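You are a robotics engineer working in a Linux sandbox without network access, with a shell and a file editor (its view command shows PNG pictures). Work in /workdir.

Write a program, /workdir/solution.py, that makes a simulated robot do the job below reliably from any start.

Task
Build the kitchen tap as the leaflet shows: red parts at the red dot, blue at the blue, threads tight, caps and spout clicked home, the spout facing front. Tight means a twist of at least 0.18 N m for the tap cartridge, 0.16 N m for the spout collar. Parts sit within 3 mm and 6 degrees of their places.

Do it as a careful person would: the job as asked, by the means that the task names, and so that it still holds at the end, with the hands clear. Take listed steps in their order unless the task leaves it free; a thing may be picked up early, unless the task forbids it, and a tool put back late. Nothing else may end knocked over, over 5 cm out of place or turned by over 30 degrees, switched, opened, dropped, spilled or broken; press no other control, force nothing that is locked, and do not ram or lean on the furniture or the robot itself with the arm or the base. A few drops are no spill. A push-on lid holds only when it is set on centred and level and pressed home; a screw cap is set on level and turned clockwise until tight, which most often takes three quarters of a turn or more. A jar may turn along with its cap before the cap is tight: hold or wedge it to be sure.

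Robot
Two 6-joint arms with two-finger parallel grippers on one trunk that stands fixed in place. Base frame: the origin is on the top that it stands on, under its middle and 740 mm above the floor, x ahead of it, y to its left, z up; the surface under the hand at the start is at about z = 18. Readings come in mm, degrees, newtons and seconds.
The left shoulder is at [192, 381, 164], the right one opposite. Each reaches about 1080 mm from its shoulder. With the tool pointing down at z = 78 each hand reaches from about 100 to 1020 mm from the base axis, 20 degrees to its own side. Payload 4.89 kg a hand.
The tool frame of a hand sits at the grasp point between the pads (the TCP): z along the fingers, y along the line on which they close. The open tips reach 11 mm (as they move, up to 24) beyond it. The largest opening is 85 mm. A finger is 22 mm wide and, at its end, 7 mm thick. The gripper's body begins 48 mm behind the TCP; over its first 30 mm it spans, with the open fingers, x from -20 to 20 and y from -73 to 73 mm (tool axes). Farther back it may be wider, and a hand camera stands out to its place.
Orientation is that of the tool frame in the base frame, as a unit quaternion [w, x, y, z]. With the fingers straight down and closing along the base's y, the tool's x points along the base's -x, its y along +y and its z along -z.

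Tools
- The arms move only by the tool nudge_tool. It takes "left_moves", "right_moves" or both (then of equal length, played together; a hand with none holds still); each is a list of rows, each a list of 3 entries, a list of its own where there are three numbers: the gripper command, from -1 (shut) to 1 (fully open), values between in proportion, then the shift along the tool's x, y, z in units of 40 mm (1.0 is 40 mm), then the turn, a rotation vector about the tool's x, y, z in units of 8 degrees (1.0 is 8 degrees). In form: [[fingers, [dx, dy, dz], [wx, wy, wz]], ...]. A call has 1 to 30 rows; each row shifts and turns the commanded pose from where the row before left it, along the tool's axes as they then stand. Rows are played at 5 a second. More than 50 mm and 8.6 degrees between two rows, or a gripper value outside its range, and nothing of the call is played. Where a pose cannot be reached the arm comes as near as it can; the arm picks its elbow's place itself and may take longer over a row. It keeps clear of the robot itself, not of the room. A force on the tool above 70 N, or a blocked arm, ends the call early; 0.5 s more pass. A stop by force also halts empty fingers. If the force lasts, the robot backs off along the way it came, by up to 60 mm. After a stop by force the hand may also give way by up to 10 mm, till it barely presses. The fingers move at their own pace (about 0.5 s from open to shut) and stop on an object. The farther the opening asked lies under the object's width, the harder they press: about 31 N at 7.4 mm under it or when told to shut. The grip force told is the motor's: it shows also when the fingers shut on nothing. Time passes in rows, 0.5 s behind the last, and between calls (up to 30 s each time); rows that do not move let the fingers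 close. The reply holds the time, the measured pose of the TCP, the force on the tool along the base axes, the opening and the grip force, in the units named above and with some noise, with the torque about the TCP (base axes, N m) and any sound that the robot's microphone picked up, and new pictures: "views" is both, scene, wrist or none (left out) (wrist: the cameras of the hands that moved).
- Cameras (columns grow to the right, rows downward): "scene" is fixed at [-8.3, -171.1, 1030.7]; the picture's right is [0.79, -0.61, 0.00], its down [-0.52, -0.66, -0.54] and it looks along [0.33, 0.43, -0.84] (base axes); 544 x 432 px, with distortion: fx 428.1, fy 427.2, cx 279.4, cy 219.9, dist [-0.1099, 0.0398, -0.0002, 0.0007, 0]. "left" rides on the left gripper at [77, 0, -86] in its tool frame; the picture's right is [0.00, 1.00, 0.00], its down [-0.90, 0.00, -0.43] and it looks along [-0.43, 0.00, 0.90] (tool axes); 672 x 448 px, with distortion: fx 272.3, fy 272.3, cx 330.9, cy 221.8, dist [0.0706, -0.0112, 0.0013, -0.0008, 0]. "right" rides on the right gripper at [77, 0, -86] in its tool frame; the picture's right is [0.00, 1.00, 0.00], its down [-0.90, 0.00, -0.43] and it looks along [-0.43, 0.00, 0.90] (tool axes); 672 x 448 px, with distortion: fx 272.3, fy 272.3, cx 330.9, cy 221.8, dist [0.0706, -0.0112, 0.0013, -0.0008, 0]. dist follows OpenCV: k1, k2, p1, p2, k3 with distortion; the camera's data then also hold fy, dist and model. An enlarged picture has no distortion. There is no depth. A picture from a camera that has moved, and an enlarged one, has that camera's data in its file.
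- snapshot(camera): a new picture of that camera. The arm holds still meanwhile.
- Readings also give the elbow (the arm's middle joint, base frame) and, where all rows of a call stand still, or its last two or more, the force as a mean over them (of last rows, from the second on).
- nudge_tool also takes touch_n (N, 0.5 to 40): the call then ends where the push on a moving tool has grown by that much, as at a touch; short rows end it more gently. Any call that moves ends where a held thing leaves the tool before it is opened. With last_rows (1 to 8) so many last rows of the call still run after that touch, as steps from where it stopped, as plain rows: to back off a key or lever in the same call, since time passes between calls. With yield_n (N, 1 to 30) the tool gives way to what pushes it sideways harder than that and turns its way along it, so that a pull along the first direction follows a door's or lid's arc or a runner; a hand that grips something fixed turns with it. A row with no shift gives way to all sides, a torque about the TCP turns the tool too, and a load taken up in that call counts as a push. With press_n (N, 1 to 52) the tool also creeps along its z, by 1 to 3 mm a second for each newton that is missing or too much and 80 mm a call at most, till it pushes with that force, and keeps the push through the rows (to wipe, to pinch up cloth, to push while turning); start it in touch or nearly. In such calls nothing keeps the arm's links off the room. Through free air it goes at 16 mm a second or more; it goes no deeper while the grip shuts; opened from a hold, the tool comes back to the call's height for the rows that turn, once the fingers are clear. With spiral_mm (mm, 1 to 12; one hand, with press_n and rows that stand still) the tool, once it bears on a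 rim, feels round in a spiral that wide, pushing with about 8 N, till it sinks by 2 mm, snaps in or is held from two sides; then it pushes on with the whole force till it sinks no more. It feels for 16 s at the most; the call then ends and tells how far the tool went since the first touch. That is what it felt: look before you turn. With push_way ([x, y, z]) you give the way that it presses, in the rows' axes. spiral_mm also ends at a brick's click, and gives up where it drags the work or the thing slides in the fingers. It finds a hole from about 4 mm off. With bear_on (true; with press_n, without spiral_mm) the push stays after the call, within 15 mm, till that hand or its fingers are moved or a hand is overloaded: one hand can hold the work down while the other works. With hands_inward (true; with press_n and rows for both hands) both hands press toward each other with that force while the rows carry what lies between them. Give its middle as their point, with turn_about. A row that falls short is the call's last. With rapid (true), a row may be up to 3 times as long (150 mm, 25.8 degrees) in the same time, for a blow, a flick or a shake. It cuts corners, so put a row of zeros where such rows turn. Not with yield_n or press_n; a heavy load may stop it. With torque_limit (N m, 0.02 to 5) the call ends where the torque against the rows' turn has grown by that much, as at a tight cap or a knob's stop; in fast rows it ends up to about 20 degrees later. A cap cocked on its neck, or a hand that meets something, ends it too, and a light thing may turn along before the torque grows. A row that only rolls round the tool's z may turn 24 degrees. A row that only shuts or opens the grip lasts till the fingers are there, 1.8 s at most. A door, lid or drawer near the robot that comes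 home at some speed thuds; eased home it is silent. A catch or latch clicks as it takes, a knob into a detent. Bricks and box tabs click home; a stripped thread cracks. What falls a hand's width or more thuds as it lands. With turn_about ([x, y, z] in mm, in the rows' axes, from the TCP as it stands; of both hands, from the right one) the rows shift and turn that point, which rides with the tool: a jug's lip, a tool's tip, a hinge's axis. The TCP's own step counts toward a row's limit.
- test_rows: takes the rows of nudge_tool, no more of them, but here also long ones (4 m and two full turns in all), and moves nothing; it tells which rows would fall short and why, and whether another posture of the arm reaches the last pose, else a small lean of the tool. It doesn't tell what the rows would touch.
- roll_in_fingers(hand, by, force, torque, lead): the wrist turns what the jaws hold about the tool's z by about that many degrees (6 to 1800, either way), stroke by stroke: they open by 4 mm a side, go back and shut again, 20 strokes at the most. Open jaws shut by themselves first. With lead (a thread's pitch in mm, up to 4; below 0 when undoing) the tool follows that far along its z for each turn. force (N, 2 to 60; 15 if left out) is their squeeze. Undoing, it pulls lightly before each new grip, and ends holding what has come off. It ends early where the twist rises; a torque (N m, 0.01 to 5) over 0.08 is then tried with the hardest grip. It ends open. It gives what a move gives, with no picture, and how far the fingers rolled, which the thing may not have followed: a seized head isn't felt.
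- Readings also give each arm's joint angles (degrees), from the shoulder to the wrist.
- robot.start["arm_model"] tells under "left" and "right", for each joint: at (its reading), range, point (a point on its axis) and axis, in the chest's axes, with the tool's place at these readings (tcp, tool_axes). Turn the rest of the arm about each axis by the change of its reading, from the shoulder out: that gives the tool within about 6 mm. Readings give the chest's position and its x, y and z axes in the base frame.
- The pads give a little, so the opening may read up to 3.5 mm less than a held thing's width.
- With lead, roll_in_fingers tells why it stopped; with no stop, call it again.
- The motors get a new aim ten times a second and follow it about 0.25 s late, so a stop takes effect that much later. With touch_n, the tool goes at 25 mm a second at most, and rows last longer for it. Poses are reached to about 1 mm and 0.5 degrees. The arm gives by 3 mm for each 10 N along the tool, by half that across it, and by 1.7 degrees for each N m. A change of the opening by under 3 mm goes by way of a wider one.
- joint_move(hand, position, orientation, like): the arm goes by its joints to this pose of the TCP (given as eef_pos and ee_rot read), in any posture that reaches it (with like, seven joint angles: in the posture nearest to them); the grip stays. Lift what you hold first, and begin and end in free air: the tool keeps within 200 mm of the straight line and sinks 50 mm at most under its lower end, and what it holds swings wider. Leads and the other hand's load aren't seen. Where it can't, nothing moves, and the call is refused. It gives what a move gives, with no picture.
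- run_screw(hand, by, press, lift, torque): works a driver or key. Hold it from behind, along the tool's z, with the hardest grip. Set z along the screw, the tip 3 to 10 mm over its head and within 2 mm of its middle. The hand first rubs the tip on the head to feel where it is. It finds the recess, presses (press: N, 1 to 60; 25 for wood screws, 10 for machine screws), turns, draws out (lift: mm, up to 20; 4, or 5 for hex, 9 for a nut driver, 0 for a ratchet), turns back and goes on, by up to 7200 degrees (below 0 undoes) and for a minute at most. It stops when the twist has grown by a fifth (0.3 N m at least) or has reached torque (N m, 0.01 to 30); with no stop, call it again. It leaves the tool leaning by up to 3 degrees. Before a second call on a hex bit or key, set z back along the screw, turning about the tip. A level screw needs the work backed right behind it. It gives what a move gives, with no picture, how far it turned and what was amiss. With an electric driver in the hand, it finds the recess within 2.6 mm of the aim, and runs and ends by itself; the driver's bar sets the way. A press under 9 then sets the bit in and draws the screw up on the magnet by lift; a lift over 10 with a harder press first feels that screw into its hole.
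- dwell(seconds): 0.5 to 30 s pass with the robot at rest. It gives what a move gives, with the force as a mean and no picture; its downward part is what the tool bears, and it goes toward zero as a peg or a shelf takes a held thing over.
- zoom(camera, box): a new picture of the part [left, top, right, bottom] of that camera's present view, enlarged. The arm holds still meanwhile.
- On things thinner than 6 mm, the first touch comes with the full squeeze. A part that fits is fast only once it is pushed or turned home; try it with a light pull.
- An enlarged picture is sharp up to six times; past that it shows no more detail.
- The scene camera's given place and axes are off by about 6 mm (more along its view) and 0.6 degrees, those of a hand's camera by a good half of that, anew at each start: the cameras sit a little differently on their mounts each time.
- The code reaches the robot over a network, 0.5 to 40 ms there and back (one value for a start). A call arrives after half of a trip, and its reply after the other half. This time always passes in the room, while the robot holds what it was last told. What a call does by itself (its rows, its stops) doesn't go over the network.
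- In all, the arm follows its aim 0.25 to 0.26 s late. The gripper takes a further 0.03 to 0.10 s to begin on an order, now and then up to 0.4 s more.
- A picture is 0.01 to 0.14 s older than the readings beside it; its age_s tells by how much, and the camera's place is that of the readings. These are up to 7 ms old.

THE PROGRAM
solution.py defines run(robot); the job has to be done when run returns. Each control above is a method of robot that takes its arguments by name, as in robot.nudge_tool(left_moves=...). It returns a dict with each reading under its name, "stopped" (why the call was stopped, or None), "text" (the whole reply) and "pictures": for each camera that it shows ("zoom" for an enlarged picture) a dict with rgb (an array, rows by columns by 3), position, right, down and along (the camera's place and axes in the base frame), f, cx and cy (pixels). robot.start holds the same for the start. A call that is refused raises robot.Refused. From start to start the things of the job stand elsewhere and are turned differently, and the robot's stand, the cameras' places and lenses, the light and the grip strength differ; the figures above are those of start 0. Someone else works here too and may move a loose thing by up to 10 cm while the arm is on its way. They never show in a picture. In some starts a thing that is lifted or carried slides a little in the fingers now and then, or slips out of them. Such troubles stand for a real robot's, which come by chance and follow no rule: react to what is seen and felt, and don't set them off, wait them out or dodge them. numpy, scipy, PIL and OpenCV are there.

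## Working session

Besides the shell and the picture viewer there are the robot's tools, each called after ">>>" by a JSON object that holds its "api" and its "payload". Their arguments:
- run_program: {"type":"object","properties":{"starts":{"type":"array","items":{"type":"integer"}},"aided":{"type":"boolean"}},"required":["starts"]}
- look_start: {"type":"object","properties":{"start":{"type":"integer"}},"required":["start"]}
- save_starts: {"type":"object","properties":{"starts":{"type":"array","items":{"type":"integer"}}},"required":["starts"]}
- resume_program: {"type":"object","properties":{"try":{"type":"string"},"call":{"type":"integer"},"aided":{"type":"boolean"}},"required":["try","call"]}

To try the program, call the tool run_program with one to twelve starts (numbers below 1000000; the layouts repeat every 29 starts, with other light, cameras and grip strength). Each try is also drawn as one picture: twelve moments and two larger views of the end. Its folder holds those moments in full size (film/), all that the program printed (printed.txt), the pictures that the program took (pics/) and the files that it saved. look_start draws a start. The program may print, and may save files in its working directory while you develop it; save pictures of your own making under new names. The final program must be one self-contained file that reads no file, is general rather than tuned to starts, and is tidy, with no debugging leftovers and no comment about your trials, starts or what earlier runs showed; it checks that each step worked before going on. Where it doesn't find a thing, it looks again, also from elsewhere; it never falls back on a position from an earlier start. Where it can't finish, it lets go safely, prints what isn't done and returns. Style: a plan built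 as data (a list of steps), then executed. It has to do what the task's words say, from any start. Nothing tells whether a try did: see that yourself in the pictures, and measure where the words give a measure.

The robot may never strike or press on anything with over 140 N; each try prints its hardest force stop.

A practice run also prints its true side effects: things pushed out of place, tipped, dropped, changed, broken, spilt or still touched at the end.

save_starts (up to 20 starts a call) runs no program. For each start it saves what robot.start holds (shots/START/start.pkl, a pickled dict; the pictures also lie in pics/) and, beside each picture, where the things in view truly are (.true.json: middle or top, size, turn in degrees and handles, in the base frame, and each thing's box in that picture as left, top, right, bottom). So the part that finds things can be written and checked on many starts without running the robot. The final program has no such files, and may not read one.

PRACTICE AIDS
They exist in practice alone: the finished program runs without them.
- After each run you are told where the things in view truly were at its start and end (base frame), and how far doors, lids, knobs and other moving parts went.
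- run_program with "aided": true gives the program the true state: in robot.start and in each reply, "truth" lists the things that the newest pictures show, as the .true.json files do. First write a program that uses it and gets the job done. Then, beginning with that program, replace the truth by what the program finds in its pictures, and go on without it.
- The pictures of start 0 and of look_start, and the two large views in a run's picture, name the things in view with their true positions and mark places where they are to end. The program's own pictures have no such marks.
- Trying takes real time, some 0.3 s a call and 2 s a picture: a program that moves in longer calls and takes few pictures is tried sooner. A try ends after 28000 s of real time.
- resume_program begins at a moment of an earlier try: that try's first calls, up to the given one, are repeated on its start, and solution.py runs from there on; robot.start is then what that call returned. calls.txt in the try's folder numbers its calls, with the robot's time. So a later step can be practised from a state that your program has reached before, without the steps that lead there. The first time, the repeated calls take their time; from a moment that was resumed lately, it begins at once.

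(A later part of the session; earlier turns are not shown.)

```bash
cd /workdir/dev; ls; wc -l p*.py; cat p1_base.py p2_vision.py
```

```text
__pycache__
cal0.npy
cal0.py
cal1.py
calib.pkl
collect.py
d1.py
d2.py
d3.py
d4.py
d5.py
dat.py
e1.py
e1.txt
e2.py
e2.txt
e3.py
e3.txt
e4.py
e4.txt
e5.py
e6.py
e7.py
ed.py
ev.py
ev2.py
ev3.py
ev4.out
ev4.py
ex2.py
exhead.py
fk.py
fr.py
grid.py
hy.py
ih.py
ih0.pkl
ih1.pkl
ih2.py
ih3.py
ih4.py
ih5.py
layouts.pkl
lf.py
m0.png
m1.png
mc.py
mc1.pkl
mc2.pkl
mc2.py
mk.sh
mo.py
mont.py
o1.txt
o2.txt
old
old2
old3
old4
p1_base.py
p2_vision.py
p3_arm.py
p4_parts.py
p5_task.py
prof.py
rect.py
rh.out
rh.py
rz.py
show.py
show2.py
sp1.py
sp2.py
sp3.pkl
sp3.py
st.py
sv1.pkl
sv7.pkl
t.py
tab.py
torture.py
tr.py
v.png
v1.png
wrap.py
x_flat.py
x_torture.py
  436 p1_base.py
  273 p2_vision.py
  322 p3_arm.py
  333 p4_parts.py
  659 p5_task.py
   20 prof.py
 2043 total
"""Build the kitchen tap from its loose parts, in the order of the leaflet.

Lengths are in mm, angles in degrees, and poses are 4 x 4 matrices. A part's frame lies in the
middle of its underside, with z up along its axis. Parts are found by matching the edges and
colours of their known shapes to the pictures of the hand cameras.
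"""
import re
from collections import Counter, namedtuple
from contextlib import suppress
from dataclasses import dataclass
from functools import cache
from itertools import chain, islice, pairwise, product, tee

import cv2
import numpy as np
from scipy.optimize import least_squares
from scipy.spatial.transform import Rotation
from scipy.special import softmax


class Trouble(Exception):
    """An action did not work as planned."""


class OutOfSight(Trouble):
    """A thing cannot be seen where it was looked for."""


# ---------------------------------------------------------------------------------------------
# Poses
# ---------------------------------------------------------------------------------------------

norm = np.linalg.norm
inverse = np.linalg.inv
UP = np.array([0.0, 0.0, 1.0])
DOWN = np.diag([-1.0, 1.0, -1.0, 1.0])


def pose_of(place=(0, 0, 0), axes=np.eye(3)):
    pose = np.eye(4)
    pose[:3, :3], pose[:3, 3] = axes[:3, :3], place
    return pose


def shift(x=0.0, y=0.0, z=0.0):
    return pose_of((x, y, z))


def turn(x=0.0, y=0.0, z=0.0):
    return pose_of(axes=cv2.Rodrigues(np.radians([x, y, z]))[0])


def origin(pose):
    return pose[:3, 3]


def carry(pose, points):
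    return np.asarray(points, float) @ pose[:3, :3].T + origin(pose)


def unit(vectors):
    return vectors / (norm(vectors, axis=-1, keepdims=True) + 1e-12)


def angle_between(a, b):
    return np.degrees(np.arccos(np.clip(unit(a) @ unit(b), -1, 1)))


def heading(vector):
    return np.degrees(np.arctan2(vector[1], vector[0]))


def wrapped(angle, period=360):
    return (angle + period / 2) % period - period / 2


def tilt_of(pose):
    return angle_between(pose[:3, 2], UP)


def around(place, reach):
    """The corners of a space round the place."""
    return place + reach * np.vstack([np.eye(3), -np.eye(3)])


def alike(pose, other, distance):
    """Whether two poses are turned much the same way and lie within this distance."""
    change = pose - other
    return abs(change[:3, :3]).max() < 0.1 and norm(origin(change)) < distance


def turn_vector(pose):
    return Rotation.from_matrix(pose[:3, :3]).as_rotvec(degrees=True)


# ---------------------------------------------------------------------------------------------
# Solids, for keeping clear of things
# ---------------------------------------------------------------------------------------------

Solid = namedtuple("Solid", "pose half round")


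def box(xs, ys, zs):
    spans = np.array([xs, ys, zs], float)
    return Solid(pose_of(spans.mean(1)), np.ptp(spans, axis=1) / 2, False)


def along(start, end):
    """A pose at start whose z points to end."""
    z = unit(np.subtract(end, start, dtype=float))
    x = unit(np.cross([0, 1, 0] if abs(z[1]) < 0.9 else [1, 0, 0], z))
    return pose_of(start, np.column_stack([x, np.cross(z, x), z]))


def rod(start, end, radius):
    half = norm(np.subtract(end, start)) / 2
    return Solid(along(start, end) @ shift(z=half), np.array([radius, radius, half]), True)


def post(radius, low, high, x=0.0, y=0.0):
    return Solid(shift(x, y, (low + high) / 2), np.array([radius, radius, (high - low) / 2]), True)


def placed(pose, solids):
    return [solid._replace(pose=pose @ solid.pose) for solid in solids]


def swollen(solids, margin):
    return [solid._replace(half=solid.half + margin) for solid in solids]


class Obstacles:
    """Signed distances to a set of solids."""

    def __init__(self, solids):
        self.to_local = inverse([solid.pose for solid in solids])[:, :3]
        self.half = np.array([solid.half for solid in solids])[..., None]
        self.round = np.array([solid.round for solid in solids])

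    def distances(self, points, which=slice(None)):
        """The distance of each point from each solid, one row for a solid."""
        local = np.abs(self.to_local[which] @ np.vstack([points.T, np.ones(len(points))]))
        is_round = self.round[which]
        local[is_round, 0] = np.hypot(local[is_round, 0], local[is_round, 1])
        local[is_round, 1] = 0
        local -= self.half[which]
        return norm(np.maximum(local, 0), axis=1) + np.minimum(local.max(1), 0)

    def gap(self, balls, enough=30.0):
        """The least distance of these balls (x, y, z, radius) from the solids, up to enough."""
        middle = balls[:, :3].mean(0, keepdims=True)
        reach = (norm(balls[:, :3] - middle, axis=1) + balls[:, 3]).max() + enough
        near = self.distances(middle)[:, 0] < reach
        if not near.any():
            return enough
        return min(enough, (self.distances(balls[:, :3], near) - balls[:, 3]).min())

    def hide(self, points, eye):
        """Which of these points have a solid between them and the eye."""
        middle = points.mean(0)
        depths = np.geomspace(1, norm(eye - middle), 60)
        line = middle + np.outer(depths, unit(eye - middle))
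        near = self.distances(line) < norm(points - middle, axis=1).max()
        rays = points[:, None] + unit(eye - points)[:, None] * depths[near.any(0), None]
        inside = (self.distances(rays.reshape(-1, 3), near.any(1)) < -0.8).any(0)
        return inside.reshape(rays.shape[:2]).any(1)


def as_balls(points, radius=0.0):
    return np.column_stack([points, np.full(len(points), radius)])


def carry_balls(pose, balls):
    return np.column_stack([carry(pose, balls[:, :3]), balls[:, 3]])


# ---------------------------------------------------------------------------------------------
# Shapes, for recognising things
# ---------------------------------------------------------------------------------------------

TINTS = {  # the logarithms of red over green and of blue over green
    "red": (0.85, -0.2), "blue": (-0.35, 0.45), "green": (-0.3, -0.37), "brass": (0.24, -0.66),
    "chrome": (0.06, -0.09), "board": (0.16, -0.21), "block": (0.31, -0.41), "mat": (-0.2, -0.17)}
COLOURS = list(TINTS)


def half_planes(radius, spacing):
    """Matrices that take (radius, height) to points spread round the z axis."""
    angles = np.linspace(0, 2 * np.pi, max(12, int(2 * np.pi * radius / spacing)), endpoint=False)
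    return np.array([[[np.cos(angle), np.sin(angle), 0], UP] for angle in angles])


def spaced(start, end, count):
    return start + np.outer((np.arange(count) + 0.5) / max(count, 1), end - start)


class Lathe:
    """A body of revolution. Its profile (radius, height) runs up the outside."""

    GRAIN = 0.125

    def __init__(self, profile, colour, pose=np.eye(4), creases=True, outline=True):
        self.profile = np.array(profile, float)
        self.colour, self.outline = COLOURS.index(colour), outline
        self.pose, self.to_local = pose, inverse(pose)
        runs = unit(np.diff(self.profile, axis=0))
        self.normals = np.column_stack([runs[:, 1], -runs[:, 0]])
        self.sharp = ((runs[1:] * runs[:-1]).sum(1) < np.cos(np.radians(32))) & creases
        corners = self.profile
        if norm(corners[0] - corners[-1]) > 0:
            corners = np.vstack([corners, [0, corners[-1, 1]], [0, corners[0, 1]]])
        self.low = np.array([0, corners[:, 1].min() - 1])
        cells = np.round((corners - self.low) / self.GRAIN).astype(np.int32)
        section = cv2.fillPoly(np.zeros(cells.max(0)[::-1] + 8, np.uint8), [cells], 1)
        self.section = cv2.erode(section, np.ones((5, 5))) > 0

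    def contains(self, points):
        local = carry(self.to_local, points)
        rows = ((local[..., 2] - self.low[1]) / self.GRAIN).astype(int)
        columns = (np.hypot(local[..., 0], local[..., 1]) / self.GRAIN).astype(int)
        height, width = self.section.shape
        return self.section[rows.clip(0, height - 1), columns.clip(0, width - 1)]

    @cache
    def rims(self, spacing):
        """Points round each corner of the profile, their tangents, both normals, and if sharp."""
        rims = []
        for k, corner in enumerate(self.profile[1:-1]):
            planes = half_planes(corner[0], spacing)
            rims.append((corner @ planes, np.cross(UP, planes[:, 0]), self.normals[k] @ planes,
                         self.normals[k + 1] @ planes, np.full(len(planes), self.sharp[k])))
        return [np.concatenate(column) for column in zip(*rims)]

    @cache
    def skin(self, spacing):
        """Points spread over the outer surface, and their normals."""
        rings = [(np.zeros((0, 3)), np.zeros((0, 3)))]
        for start, end, normal in zip(self.profile, self.profile[1:], self.normals):
            if norm(end - start) > 0.6 * min(np.ptp(self.profile[:, 1]), 4.2) and normal[0] > -0.5:
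                for point in spaced(start, end, np.ceil(norm(end - start) / spacing)):
                    planes = half_planes(point[0], spacing)
                    rings.append((point @ planes, normal @ planes))
        return [np.concatenate(column) for column in zip(*rings)]

    def edges(self, eye, spacing):
        """Points and tangents of the creases and the outline, as seen from eye."""
        eye = carry(self.to_local, eye)
        points, tangents = [np.zeros((0, 3))], [np.zeros((0, 3))]
        if len(self.sharp):
            rim, runs, *normals, sharp = self.rims(spacing)
            below, above = ((normal * (eye - rim)).sum(1) > 0 for normal in normals)
            shown = np.where(sharp, below | above, below ^ above)
            points, tangents = [rim[shown]], [runs[shown]]
        for start, end, (out, up) in zip(self.profile, self.profile[1:], self.normals):
            lean, scale = out * start[0] - up * (eye[2] - start[1]), out * np.hypot(*eye[:2])
            if abs(lean) < abs(scale):
                steps = spaced(start, end, round(norm(end - start) / spacing))
                for side in (-1, 1):
                    angle = np.arctan2(eye[1], eye[0]) + side * np.arccos(lean / scale)
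                    plane = np.array([[np.cos(angle), np.sin(angle), 0], UP])
                    points.append(steps @ plane)
                    tangents.append((0 * steps + [-up, out]) @ plane)
        return carry(self.pose, np.vstack(points)), np.vstack(tangents) @ self.pose[:3, :3].T

    def faces(self, eye, spacing):
        """Points of the surface that is turned towards eye."""
        points, normals = self.skin(spacing)
        facing = (normals * unit(carry(self.to_local, eye) - points)).sum(1)
        return carry(self.pose, points[facing > 0.45])


class Shape:
    """A thing made of bodies of revolution, with simple solids that enclose it."""

    def __init__(self, lathes, solids, period=0):
        self.lathes, self.solids = lathes, solids
        self.colours = {lathe.colour for lathe in lathes if np.ptp(lathe.profile[:, 1]) > 2.5}
        self.period = period  # the least turn about z that leaves it unchanged; 0 if it is round
        rims = [carry(solid.pose, solid.half[1:] * [1, end] @ half_planes(solid.half[1], 6))
                for solid in solids for end in (-1, 1)]
        self.hull = np.vstack(rims)
        self.middle = (self.hull.min(0) + self.hull.max(0)) / 2
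        self.radius = norm(self.hull - self.middle, axis=1).max()
        self.leeway = max(2.0, self.radius / 30)  # how far off the edges of a rough match may be
        self.spread = np.repeat([1.25 * self.leeway, min(10, 500 / self.radius)], 3)

    def set_down(self, pose, floor):
        return shift(z=floor - carry(pose, self.hull)[:, 2].min()) @ pose

    def centred(self, place, axes):
        """The pose with these axes that has the shape's middle at the place."""
        return pose_of(place, axes) @ shift(*-self.middle)

    def in_sight(self, points, eye):
        depths = np.r_[0.7, 1.3, np.arange(2, 14, 1.0), np.linspace(14, 2 * self.radius, 24)]
        rays = points[:, None] + unit(eye - points)[:, None] * depths[:, None]
        return ~np.any([lathe.contains(rays).any(1) for lathe in self.lathes], axis=0)

    def edges(self, eye, spacing):
        found = [lathe.edges(eye, spacing) for lathe in self.lathes if lathe.outline]
        points, tangents = (np.vstack(column) for column in zip(*found))
        shown = self.in_sight(points, eye)
        return points[shown], tangents[shown]

    def faces(self, eye, spacing):
        found = [lathe.faces(eye, spacing) for lathe in self.lathes]
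        colours = np.repeat([lathe.colour for lathe in self.lathes], [len(f) for f in found])
        points = np.vstack(found)
        shown = self.in_sight(points, eye)
        return points[shown], colours[shown]


def washer_shape():
    profile = [(15.4, 0), (15.9, 0.5), (15.9, 2.5), (15.4, 3), (11, 3), (10.2, 2.2), (10.2, 0.8),
               (11, 0), (15.4, 0)]
    return Shape([Lathe(profile, "green")], [post(16, 0, 3)])


def cartridge_shape(colour):
    lathes = [Lathe([(0, 0), (8, 0), (9.6, 1.6), (9.6, 12.3), (0, 12.3)], colour),
              Lathe([(9.7, 12.3), (9.7, 19.6)], "brass"),
              Lathe([(9.7, 19.6), (14.8, 19.6), (14.8, 21.6), (12.4, 21.6)], "brass"),
              Lathe([(12.4, 21.6), (12.4, 32.6)], "brass", outline=False),
              Lathe([(0, 32.6), (11.3, 32.6), (11.3, 41.1), (9.8, 42.6), (3.9, 42.6)], colour),
              Lathe([(3.9, 42.6), (3.9, 74.1), (2.4, 75.6), (0, 75.6)], "brass")]
    return Shape(lathes, [post(10, 0, 20), post(15, 20, 22), post(13.5, 22, 33),
                          post(11.5, 33, 43), post(4, 43, 76)])


def shroud_shape():
    profile = [(16.5, 0), (19.5, 0), (19.5, 17), (18.7, 20.5), (17.1, 23.2), (13.7, 25.7),
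               (10, 26.6), (5.4, 26.6), (4.5, 25.7), (4.5, 23), (16.5, 22.4), (16.5, 0)]
    return Shape([Lathe(profile, "chrome")], [post(19.5, 0, 21), post(17, 21, 26.4)])


def handle_shape():
    hub = [(4.6, 0), (10.5, 0), (10.5, 15.2), (9.8, 16), (4.7, 16), (4.6, 0)]
    spoke = [(4.5, 10.5), (4, 19), (6.1, 23), (6.1, 26), (3.5, 29), (0, 29)]
    ends = [(29, 0, 9), (0, 29, 9), (-29, 0, 9), (0, -29, 9)]
    spokes = [Lathe(spoke, "chrome", along((0, 0, 9), end), creases=False) for end in ends]
< truncated lines 436-510 >
...100, 0))]
BOARD = [box((-150, 150), (-240, 240), (0, BOARD_TOP))]
WASHER_SEATS = [post(12.5, BOARD_TOP, WASHER_PEG_TOP, *peg) for peg in WASHER_PEGS]
PEGS = ([post(9.5, BOARD_TOP, 38, *peg) for peg in WASHER_PEGS]
        + [post(3.7, BOARD_TOP, 33, *peg) for peg in SMALL_PEGS])
HOLDER = [post(20, BOARD_TOP, SPOUT_HOLDER[2], *SPOUT_HOLDER[:2])]
BLOCK = [box((-55, 55), (-125, 125), (BOARD_TOP, DOT_TOP))]
DECK = [box((-27, 27), (-113, 113), (DOT_TOP, 77))]
SIDE_PORTS = [post(21, 77, PORT_TOP, 0, side * PORT_OFFSET) for side in (-1, 1)]
MIDDLE_PORT = [post(22, 77, 94), post(16.7, 94, THREAD_TOP)]
BOLTS = [post(6, DOT_TOP, 63, x, y) for x in (-43, 43) for y in (-111, 111)]
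LEAFLETS = placed(shift(155) @ turn(y=24),
                  [box((0, 300), ys, (-50, 310)) for ys in ((-1000, -405), (-200, 300))])
RACK = [box((-150, 150), (-900, -300), (0, 18))]
ON_RACK = ([box((-150, 150), (-900, -460), (18, 60))]
           + [solid for x in (-115, -40, 35, 110)
              for solid in (post(21, 18, 103, x, -335), post(30, 18, 44, x, -415))])
SUPPORTS = BENCH + RACK + BOARD + WASHER_SEATS + BLOCK + DECK
UPRIGHTS = HOLDER + SIDE_PORTS + MIDDLE_PORT + BOLTS + LEAFLETS + ON_RACK
FIXTURES = SUPPORTS + UPRIGHTS + PEGS
FLOORS = np.array([solid.pose[2, 3] + solid.half[2] for solid in SUPPORTS])
USUAL_FLOORS = FLOORS[FLOORS < DOT_TOP]


# ---------------------------------------------------------------------------------------------
# Finding shapes in pictures
# ---------------------------------------------------------------------------------------------

DIRECTIONS, STEPS_PER_PIXEL = 12, 4

Sketch = namedtuple("Sketch", "edges tangents faces colours share")
Match = namedtuple("Match", "score pose floor", defaults=[None])


def colour_shares(tints):
    """For each known colour, how surely each pixel has it."""
    misfits = [(tints[..., 0] - r) ** 2 + (tints[..., 1] - b) ** 2 for r, b in TINTS.values()]
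    return softmax(np.array(misfits) / -0.012, axis=0)


def edge_distances(rgb):
    """By direction, row and column: the steps to the nearest faint and the nearest strong edge."""
    levels = 500 * np.log(rgb + 80)
    across, down = (cv2.Sobel(levels, -1, *order).astype(np.int16) for order in ((1, 0), (0, 1)))
    faint = max(20, 2.2 * np.percentile(np.hypot(across, down).max(2), 35))
    distances = np.empty((DIRECTIONS, *rgb.shape[:2], 2), np.uint8)
    for strength, limit in enumerate((faint, 75)):
        edges = np.nonzero(cv2.Canny(across, down, limit, 1.7 * limit, L2gradient=True))
        runs = down[edges] - 1j * across[edges]
        direction = np.angle((runs ** 2).sum(1)) / (2 * np.pi) * DIRECTIONS
        for k in range(DIRECTIONS):
            blank = np.ones(rgb.shape[:2], np.uint8)
            blank[edges] = np.abs(wrapped(direction - k, DIRECTIONS)) > 1.2
            steps = STEPS_PER_PIXEL * cv2.distanceTransform(blank, cv2.DIST_L2, 5)
            distances[k, ..., strength] = steps.round().clip(0, 255)
    return distances


class View:
    """An enlarged picture from a hand camera."""

    def __init__(self, picture, cast, tool, mount, arm_solids):
        rgb = cv2.GaussianBlur(picture["rgb"].astype(np.float32), (0, 0), 1.0)
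        self.tints = np.log((rgb[..., ::2] + 8) / (rgb[..., 1:2] + 8)) - cast
        self.colour_shares, self.edge_distances = colour_shares(self.tints), edge_distances(rgb)
        self.size = np.array(rgb.shape[1::-1])
        self.focal, self.centre = picture["f"], np.array([picture["cx"], picture["cy"]]) - 0.5
        self.tool, self.camera, self.arm_solids = tool, tool @ mount, arm_solids
        self.eye = origin(self.camera)

    def project(self, points):
        local = (points - self.eye) @ self.camera[:3, :3]
        return local[..., :2] / np.maximum(local[..., 2:], 1) * self.focal + self.centre

    def on_level(self, pixels, height):
        """The points at this height that are seen at these pixels."""
        rays = np.column_stack([(pixels - self.centre) / self.focal, np.ones(len(pixels))])
        rays = rays @ self.camera[:3, :3].T
        return self.eye + rays * (height - self.eye[2]) / rays[:, 2:]

    def frames(self, points):
        pixels = self.project(points)
        return np.all((pixels > 0) & (pixels < self.size - 1), axis=-1)

    def sample(self, layers, which, pixels):
        columns, rows = np.moveaxis(np.clip(pixels + 0.5, 0, self.size - 1).astype(int), -1, 0)
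        return layers[which, rows, columns]

    def cast(self, points, colour):
        """How far the picture's tints are off, judging by points that mostly have this colour."""
        tints = self.sample(self.tints[None], 0, self.project(points[self.frames(points)]))
        return np.median(tints, axis=0) - np.float32(TINTS[colour])

    def sketch(self, shape, pose, blockers=None, detail=14):
        """What this view would show of the shape, in the shape's frame."""
        eye, spacing = carry(inverse(pose), self.eye), min(shape.radius, 40) / detail
        edges, tangents = shape.edges(eye, spacing)
        faces, colours = shape.faces(eye, 2.5 * spacing)
        points = carry(pose, np.vstack([edges, faces]))
        shown = np.ones(len(points), bool)
        if blockers is not None and len(points):
            hidden = Obstacles(blockers + self.arm_solids).hide(points, self.eye)
            shown = self.frames(points) & ~hidden
        on_edge, on_face = np.split(shown, [len(edges)])
        return Sketch(edges[on_edge], tangents[on_edge], faces[on_face], colours[on_face],
                      on_edge.sum() / max(len(edges), 1))

    def agreement(self, sketch, poses, tolerance):
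        """How well edges and colours agree with the picture, from 0 to 1, for each pose."""
        if len(sketch.edges) < 8 or not len(sketch.faces):
            return np.zeros((2, len(poses)))
        edges, ahead, faces = (
            self.project(points @ poses[:, :3, :3].swapaxes(1, 2) + poses[:, None, :3, 3])
            for points in (sketch.edges, sketch.edges + sketch.tangents, sketch.faces))
        runs = ahead - edges
        direction = np.round(np.arctan2(runs[..., 1], runs[..., 0]) / np.pi * DIRECTIONS)
        misses = self.sample(self.edge_distances, direction.astype(int) % DIRECTIONS, edges)
        reach = max(1.2, tolerance * self.focal / norm(origin(poses[0]) - self.eye))
        return np.array([(1 / (1 + (misses / (STEPS_PER_PIXEL * reach)) ** 2)).mean((1, 2)),
                         self.sample(self.colour_shares, sketch.colours, faces).mean(1)])

    def likeness(self, shape, poses, blockers=None):
        """Rough scores for poses of the shape that differ by short shifts only."""
        sketch = self.sketch(shape, poses.mean(0), blockers, detail=8)
        edges, colours = self.agreement(sketch, poses, shape.leeway)
        return edges * np.minimum(1, 0.3 + colours)


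def ranked(matches):
    return sorted(matches, key=lambda match: -match.score)


def mismatch(shape, pose, other):
    """How far the shape's axis in one pose is from its axis in the other, at the worse end."""
    ends = shape.middle + np.outer([-1, 1], UP) * shape.radius
    return norm(carry(pose, ends) - carry(other, ends), axis=1).max()


def distinct(shape, matches, apart):
    """The matches from the best on, without those that are much like a better one."""
    given = []
    for match in ranked(matches):
        if all(mismatch(shape, match.pose, other) > apart for other in given):
            given.append(match.pose)
            yield match


def shifted(pose, offsets):
    poses = np.tile(pose, (len(offsets), 1, 1))
    poses[:, :3, 3] += offsets
    return poses


def rate(views, shape, pose, blockers):
    """How well the pictures show the shape in this pose, from 0 to 1."""
    sketches = [view.sketch(shape, pose, blockers) for view in views]
    edges, colours = sum(sketch.share * view.agreement(sketch, pose[None], 0.6)[:, 0]
                         for view, sketch in zip(views, sketches))
    seen = max(0.3, sum(sketch.share for sketch in sketches))
    return edges / seen * min(1, 0.3 + 2 * colours / seen)


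def fit(views, shape, pose, spread, blockers, floor=None, frame=None, rounds=20):
    """The best match near a pose, resting on the floor if there is one.

    The pose may be off by the spread: three shifts along the frame's axes, three turns about them.
    """
    frame = pose_of(carry(pose, shape.middle)) if frame is None else frame

    def varied(changes):
        turns = np.tile(np.eye(4), (len(changes), 1, 1))
        turns[:, :3, :3] = Rotation.from_rotvec(changes[:, 3:], degrees=True).as_matrix()
        poses = frame @ turns @ inverse(frame) @ pose
        if floor is not None:
            poses[:, 2, 3] = floor - (poses[:, 2, :3] @ shape.hull.T).min(1)
        poses[:, :3, 3] += changes[:, :3] @ frame[:3, :3].T
        return poses

    random = np.random.default_rng(0)
    best, scatter = np.zeros((1, 6)), np.diag(spread)
    for k, tolerance in enumerate(np.geomspace(0.6 * max(*spread[:3], 1), 0.15, rounds)):
        if k % 3 == 0:
            sketches = [view.sketch(shape, varied(best)[0], blockers) for view in views]
        changes = best + random.normal(size=(120, len(scatter))) @ scatter
        poses, weights = varied(changes), np.array([1, min(0.6, tolerance / 4)])
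        scores = sum(sketch.share * weights @ view.agreement(sketch, poses, tolerance)
                     for view, sketch in zip(views, sketches))
        scores -= 0.003 * ((changes / np.maximum(spread, 1e-6)) ** 2).sum(1)
        leaders = changes[np.argsort(-scores)[:14]]
        best, scatter = leaders.mean(0, keepdims=True), (leaders - best) / np.sqrt(len(leaders))
    found = varied(best)[0]
    return Match(rate(views, shape, found, blockers), found, floor)


def fit_any(views, shape, guesses, scatter, blockers):
    """The best match near any of many guesses, whose places may be off by the scatter."""
    offsets, rough = np.random.default_rng(0).normal(size=(250, 3)) * scatter, []
    for poses in (shifted(guess, offsets) for guess in guesses):
        scores = sum(view.likeness(shape, poses, blockers) for view in views)
        rough.append(Match(scores.max(), poses[scores.argmax()].copy()))
    return ranked(fit(views, shape, match.pose, shape.spread, blockers)
                  for match in islice(distinct(shape, rough, shape.leeway), 6))[0]


def likely_pixels(view, shape):
    """A grid of the pixels that have the shape's colours and edges of all directions near them."""
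    per_mm = view.focal / view.eye[2]
    stride, reach = max(1, round(1.1 * shape.leeway * per_mm)), shape.radius * per_mm
    likely = view.edge_distances[:, ::stride, ::stride, 0].max(0) < 1.1 * STEPS_PER_PIXEL * reach
    for colour in shape.colours:
        share = view.colour_shares[colour, ::stride, ::stride]
        likely &= cv2.GaussianBlur(share, (0, 0), reach / stride / 2.5) > 0.1 / len(shape.colours)
    return np.argwhere(likely)[:, ::-1] * stride


def scan(view, shape, rests, floors, station):
    """Rough matches for the shape lying, turned like one of the rests, on one of the floors."""
    pixels = likely_pixels(view, shape)

    @cache
    def tiles(floor, height):
        places = view.on_level(pixels, height)
        places = places[station.may_rest(places, floor)]
        return [places[np.all(places // 70 == tile, axis=1)]
                for tile in np.unique(places // 70, axis=0)]

    for rest, floor in product(rests, floors):
        pose = shape.set_down(rest, floor)
        middle = carry(pose, shape.middle)
        for places in tiles(floor, round(middle[2], 1)):
            poses = shifted(pose, places - middle)
            scores = view.likeness(shape, poses)
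            for k in np.argsort(-scores)[:40]:
                if scores[k] > 0.3:
                    yield Match(scores[k], poses[k].copy(), floor)


def search(views, shape, rests, floors, station, most):
    """The best matches of the shape anywhere in the views, in different poses."""
    rough = [match for view in views for match in scan(view, shape, rests, floors, station)]
    taken, matches = Obstacles(station.solids(fixtures=UPRIGHTS + DECK)), []
    for _, pose, floor in islice(distinct(shape, rough, shape.radius / 2), 12 * most):
        if len(matches) < most and taken.gap(as_balls(carry(pose, shape.hull))) > -3 * shape.leeway:
            seen_in = [view for view in views if view.frames(carry(pose, shape.middle))]
            sway = abs(pose[2, 2]) < 0.999
            spread = shape.spread * [1, 1, 0, 0.6 * sway, 0.6 * sway, 0.6]
            matches.append(fit(seen_in or views, shape, pose, spread, station.solids(), floor,
                               rounds=12))
    return ranked(matches)


def spots(view, colour, height):
    """Where the patches of a colour lie, if they are at this height."""
    mask = (view.colour_shares[COLOURS.index(colour)] > 0.5).astype(np.uint8)
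    _, _, stats, centres = cv2.connectedComponentsWithStats(mask)
    places = view.on_level(centres[1:], height)
    areas = stats[1:, cv2.CC_STAT_AREA] * ((view.eye[2] - height) / view.focal) ** 2
    return places[(areas > 150) & (areas < 2500)]


def crossing(views, colour, near):
    """The point on the first view's line of sight to near at which all views show the colour."""
    line = near + np.outer(np.linspace(-0.05, 0.25, 100), views[0].eye - near)
    shares = [view.sample(view.colour_shares, COLOURS.index(colour), view.project(line))
              for view in views]
    return softmax(8 * sum(shares)) @ line


def spot_tap(view):
    """Rough poses of the tap, from its two dots and the brass thread behind them."""
    for red, blue, thread in product(spots(view, "red", DOT_TOP), spots(view, "blue", DOT_TOP),
                                     spots(view, "brass", THREAD_TOP - 5)):
        between = shift(*(red + blue) / 2) @ turn(z=heading(red - blue) - 90)
        tap = between @ shift(DOT_OFFSET, 0, -DOT_TOP)
        misfit = abs(norm(red - blue) - 2 * PORT_OFFSET) + norm((thread - origin(tap))[:2])
        if misfit < 18:
            yield Match(-misfit, tap)


def solve_mount(sightings, mount, tap):
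    """The camera's pose on the hand and the tap's pose that explain (tool, landmark, ray) best."""
    def corrected(values):
        return (mount @ shift(*values[:3]) @ turn(*values[3:6]),
                tap @ shift(*values[6:9]) @ turn(z=values[9]))

    def misses(values):
        new_mount, new_tap = corrected(values)
        seen = [(carry(inverse(tool @ new_mount) @ new_tap, place), ray)
                for tool, place, ray in sightings]
        return np.array([point[:2] - ray * point[2] for point, ray in seen])

    likely = np.array([6, 6, 6, 0.6, 0.6, 0.6, 30, 30, 2, 5])
    values = least_squares(lambda v: np.r_[misses(v).ravel() / 0.15, v / likely], np.zeros(10),
                           loss="soft_l1").x
    return *corrected(values), norm(misses(values), axis=1)
```

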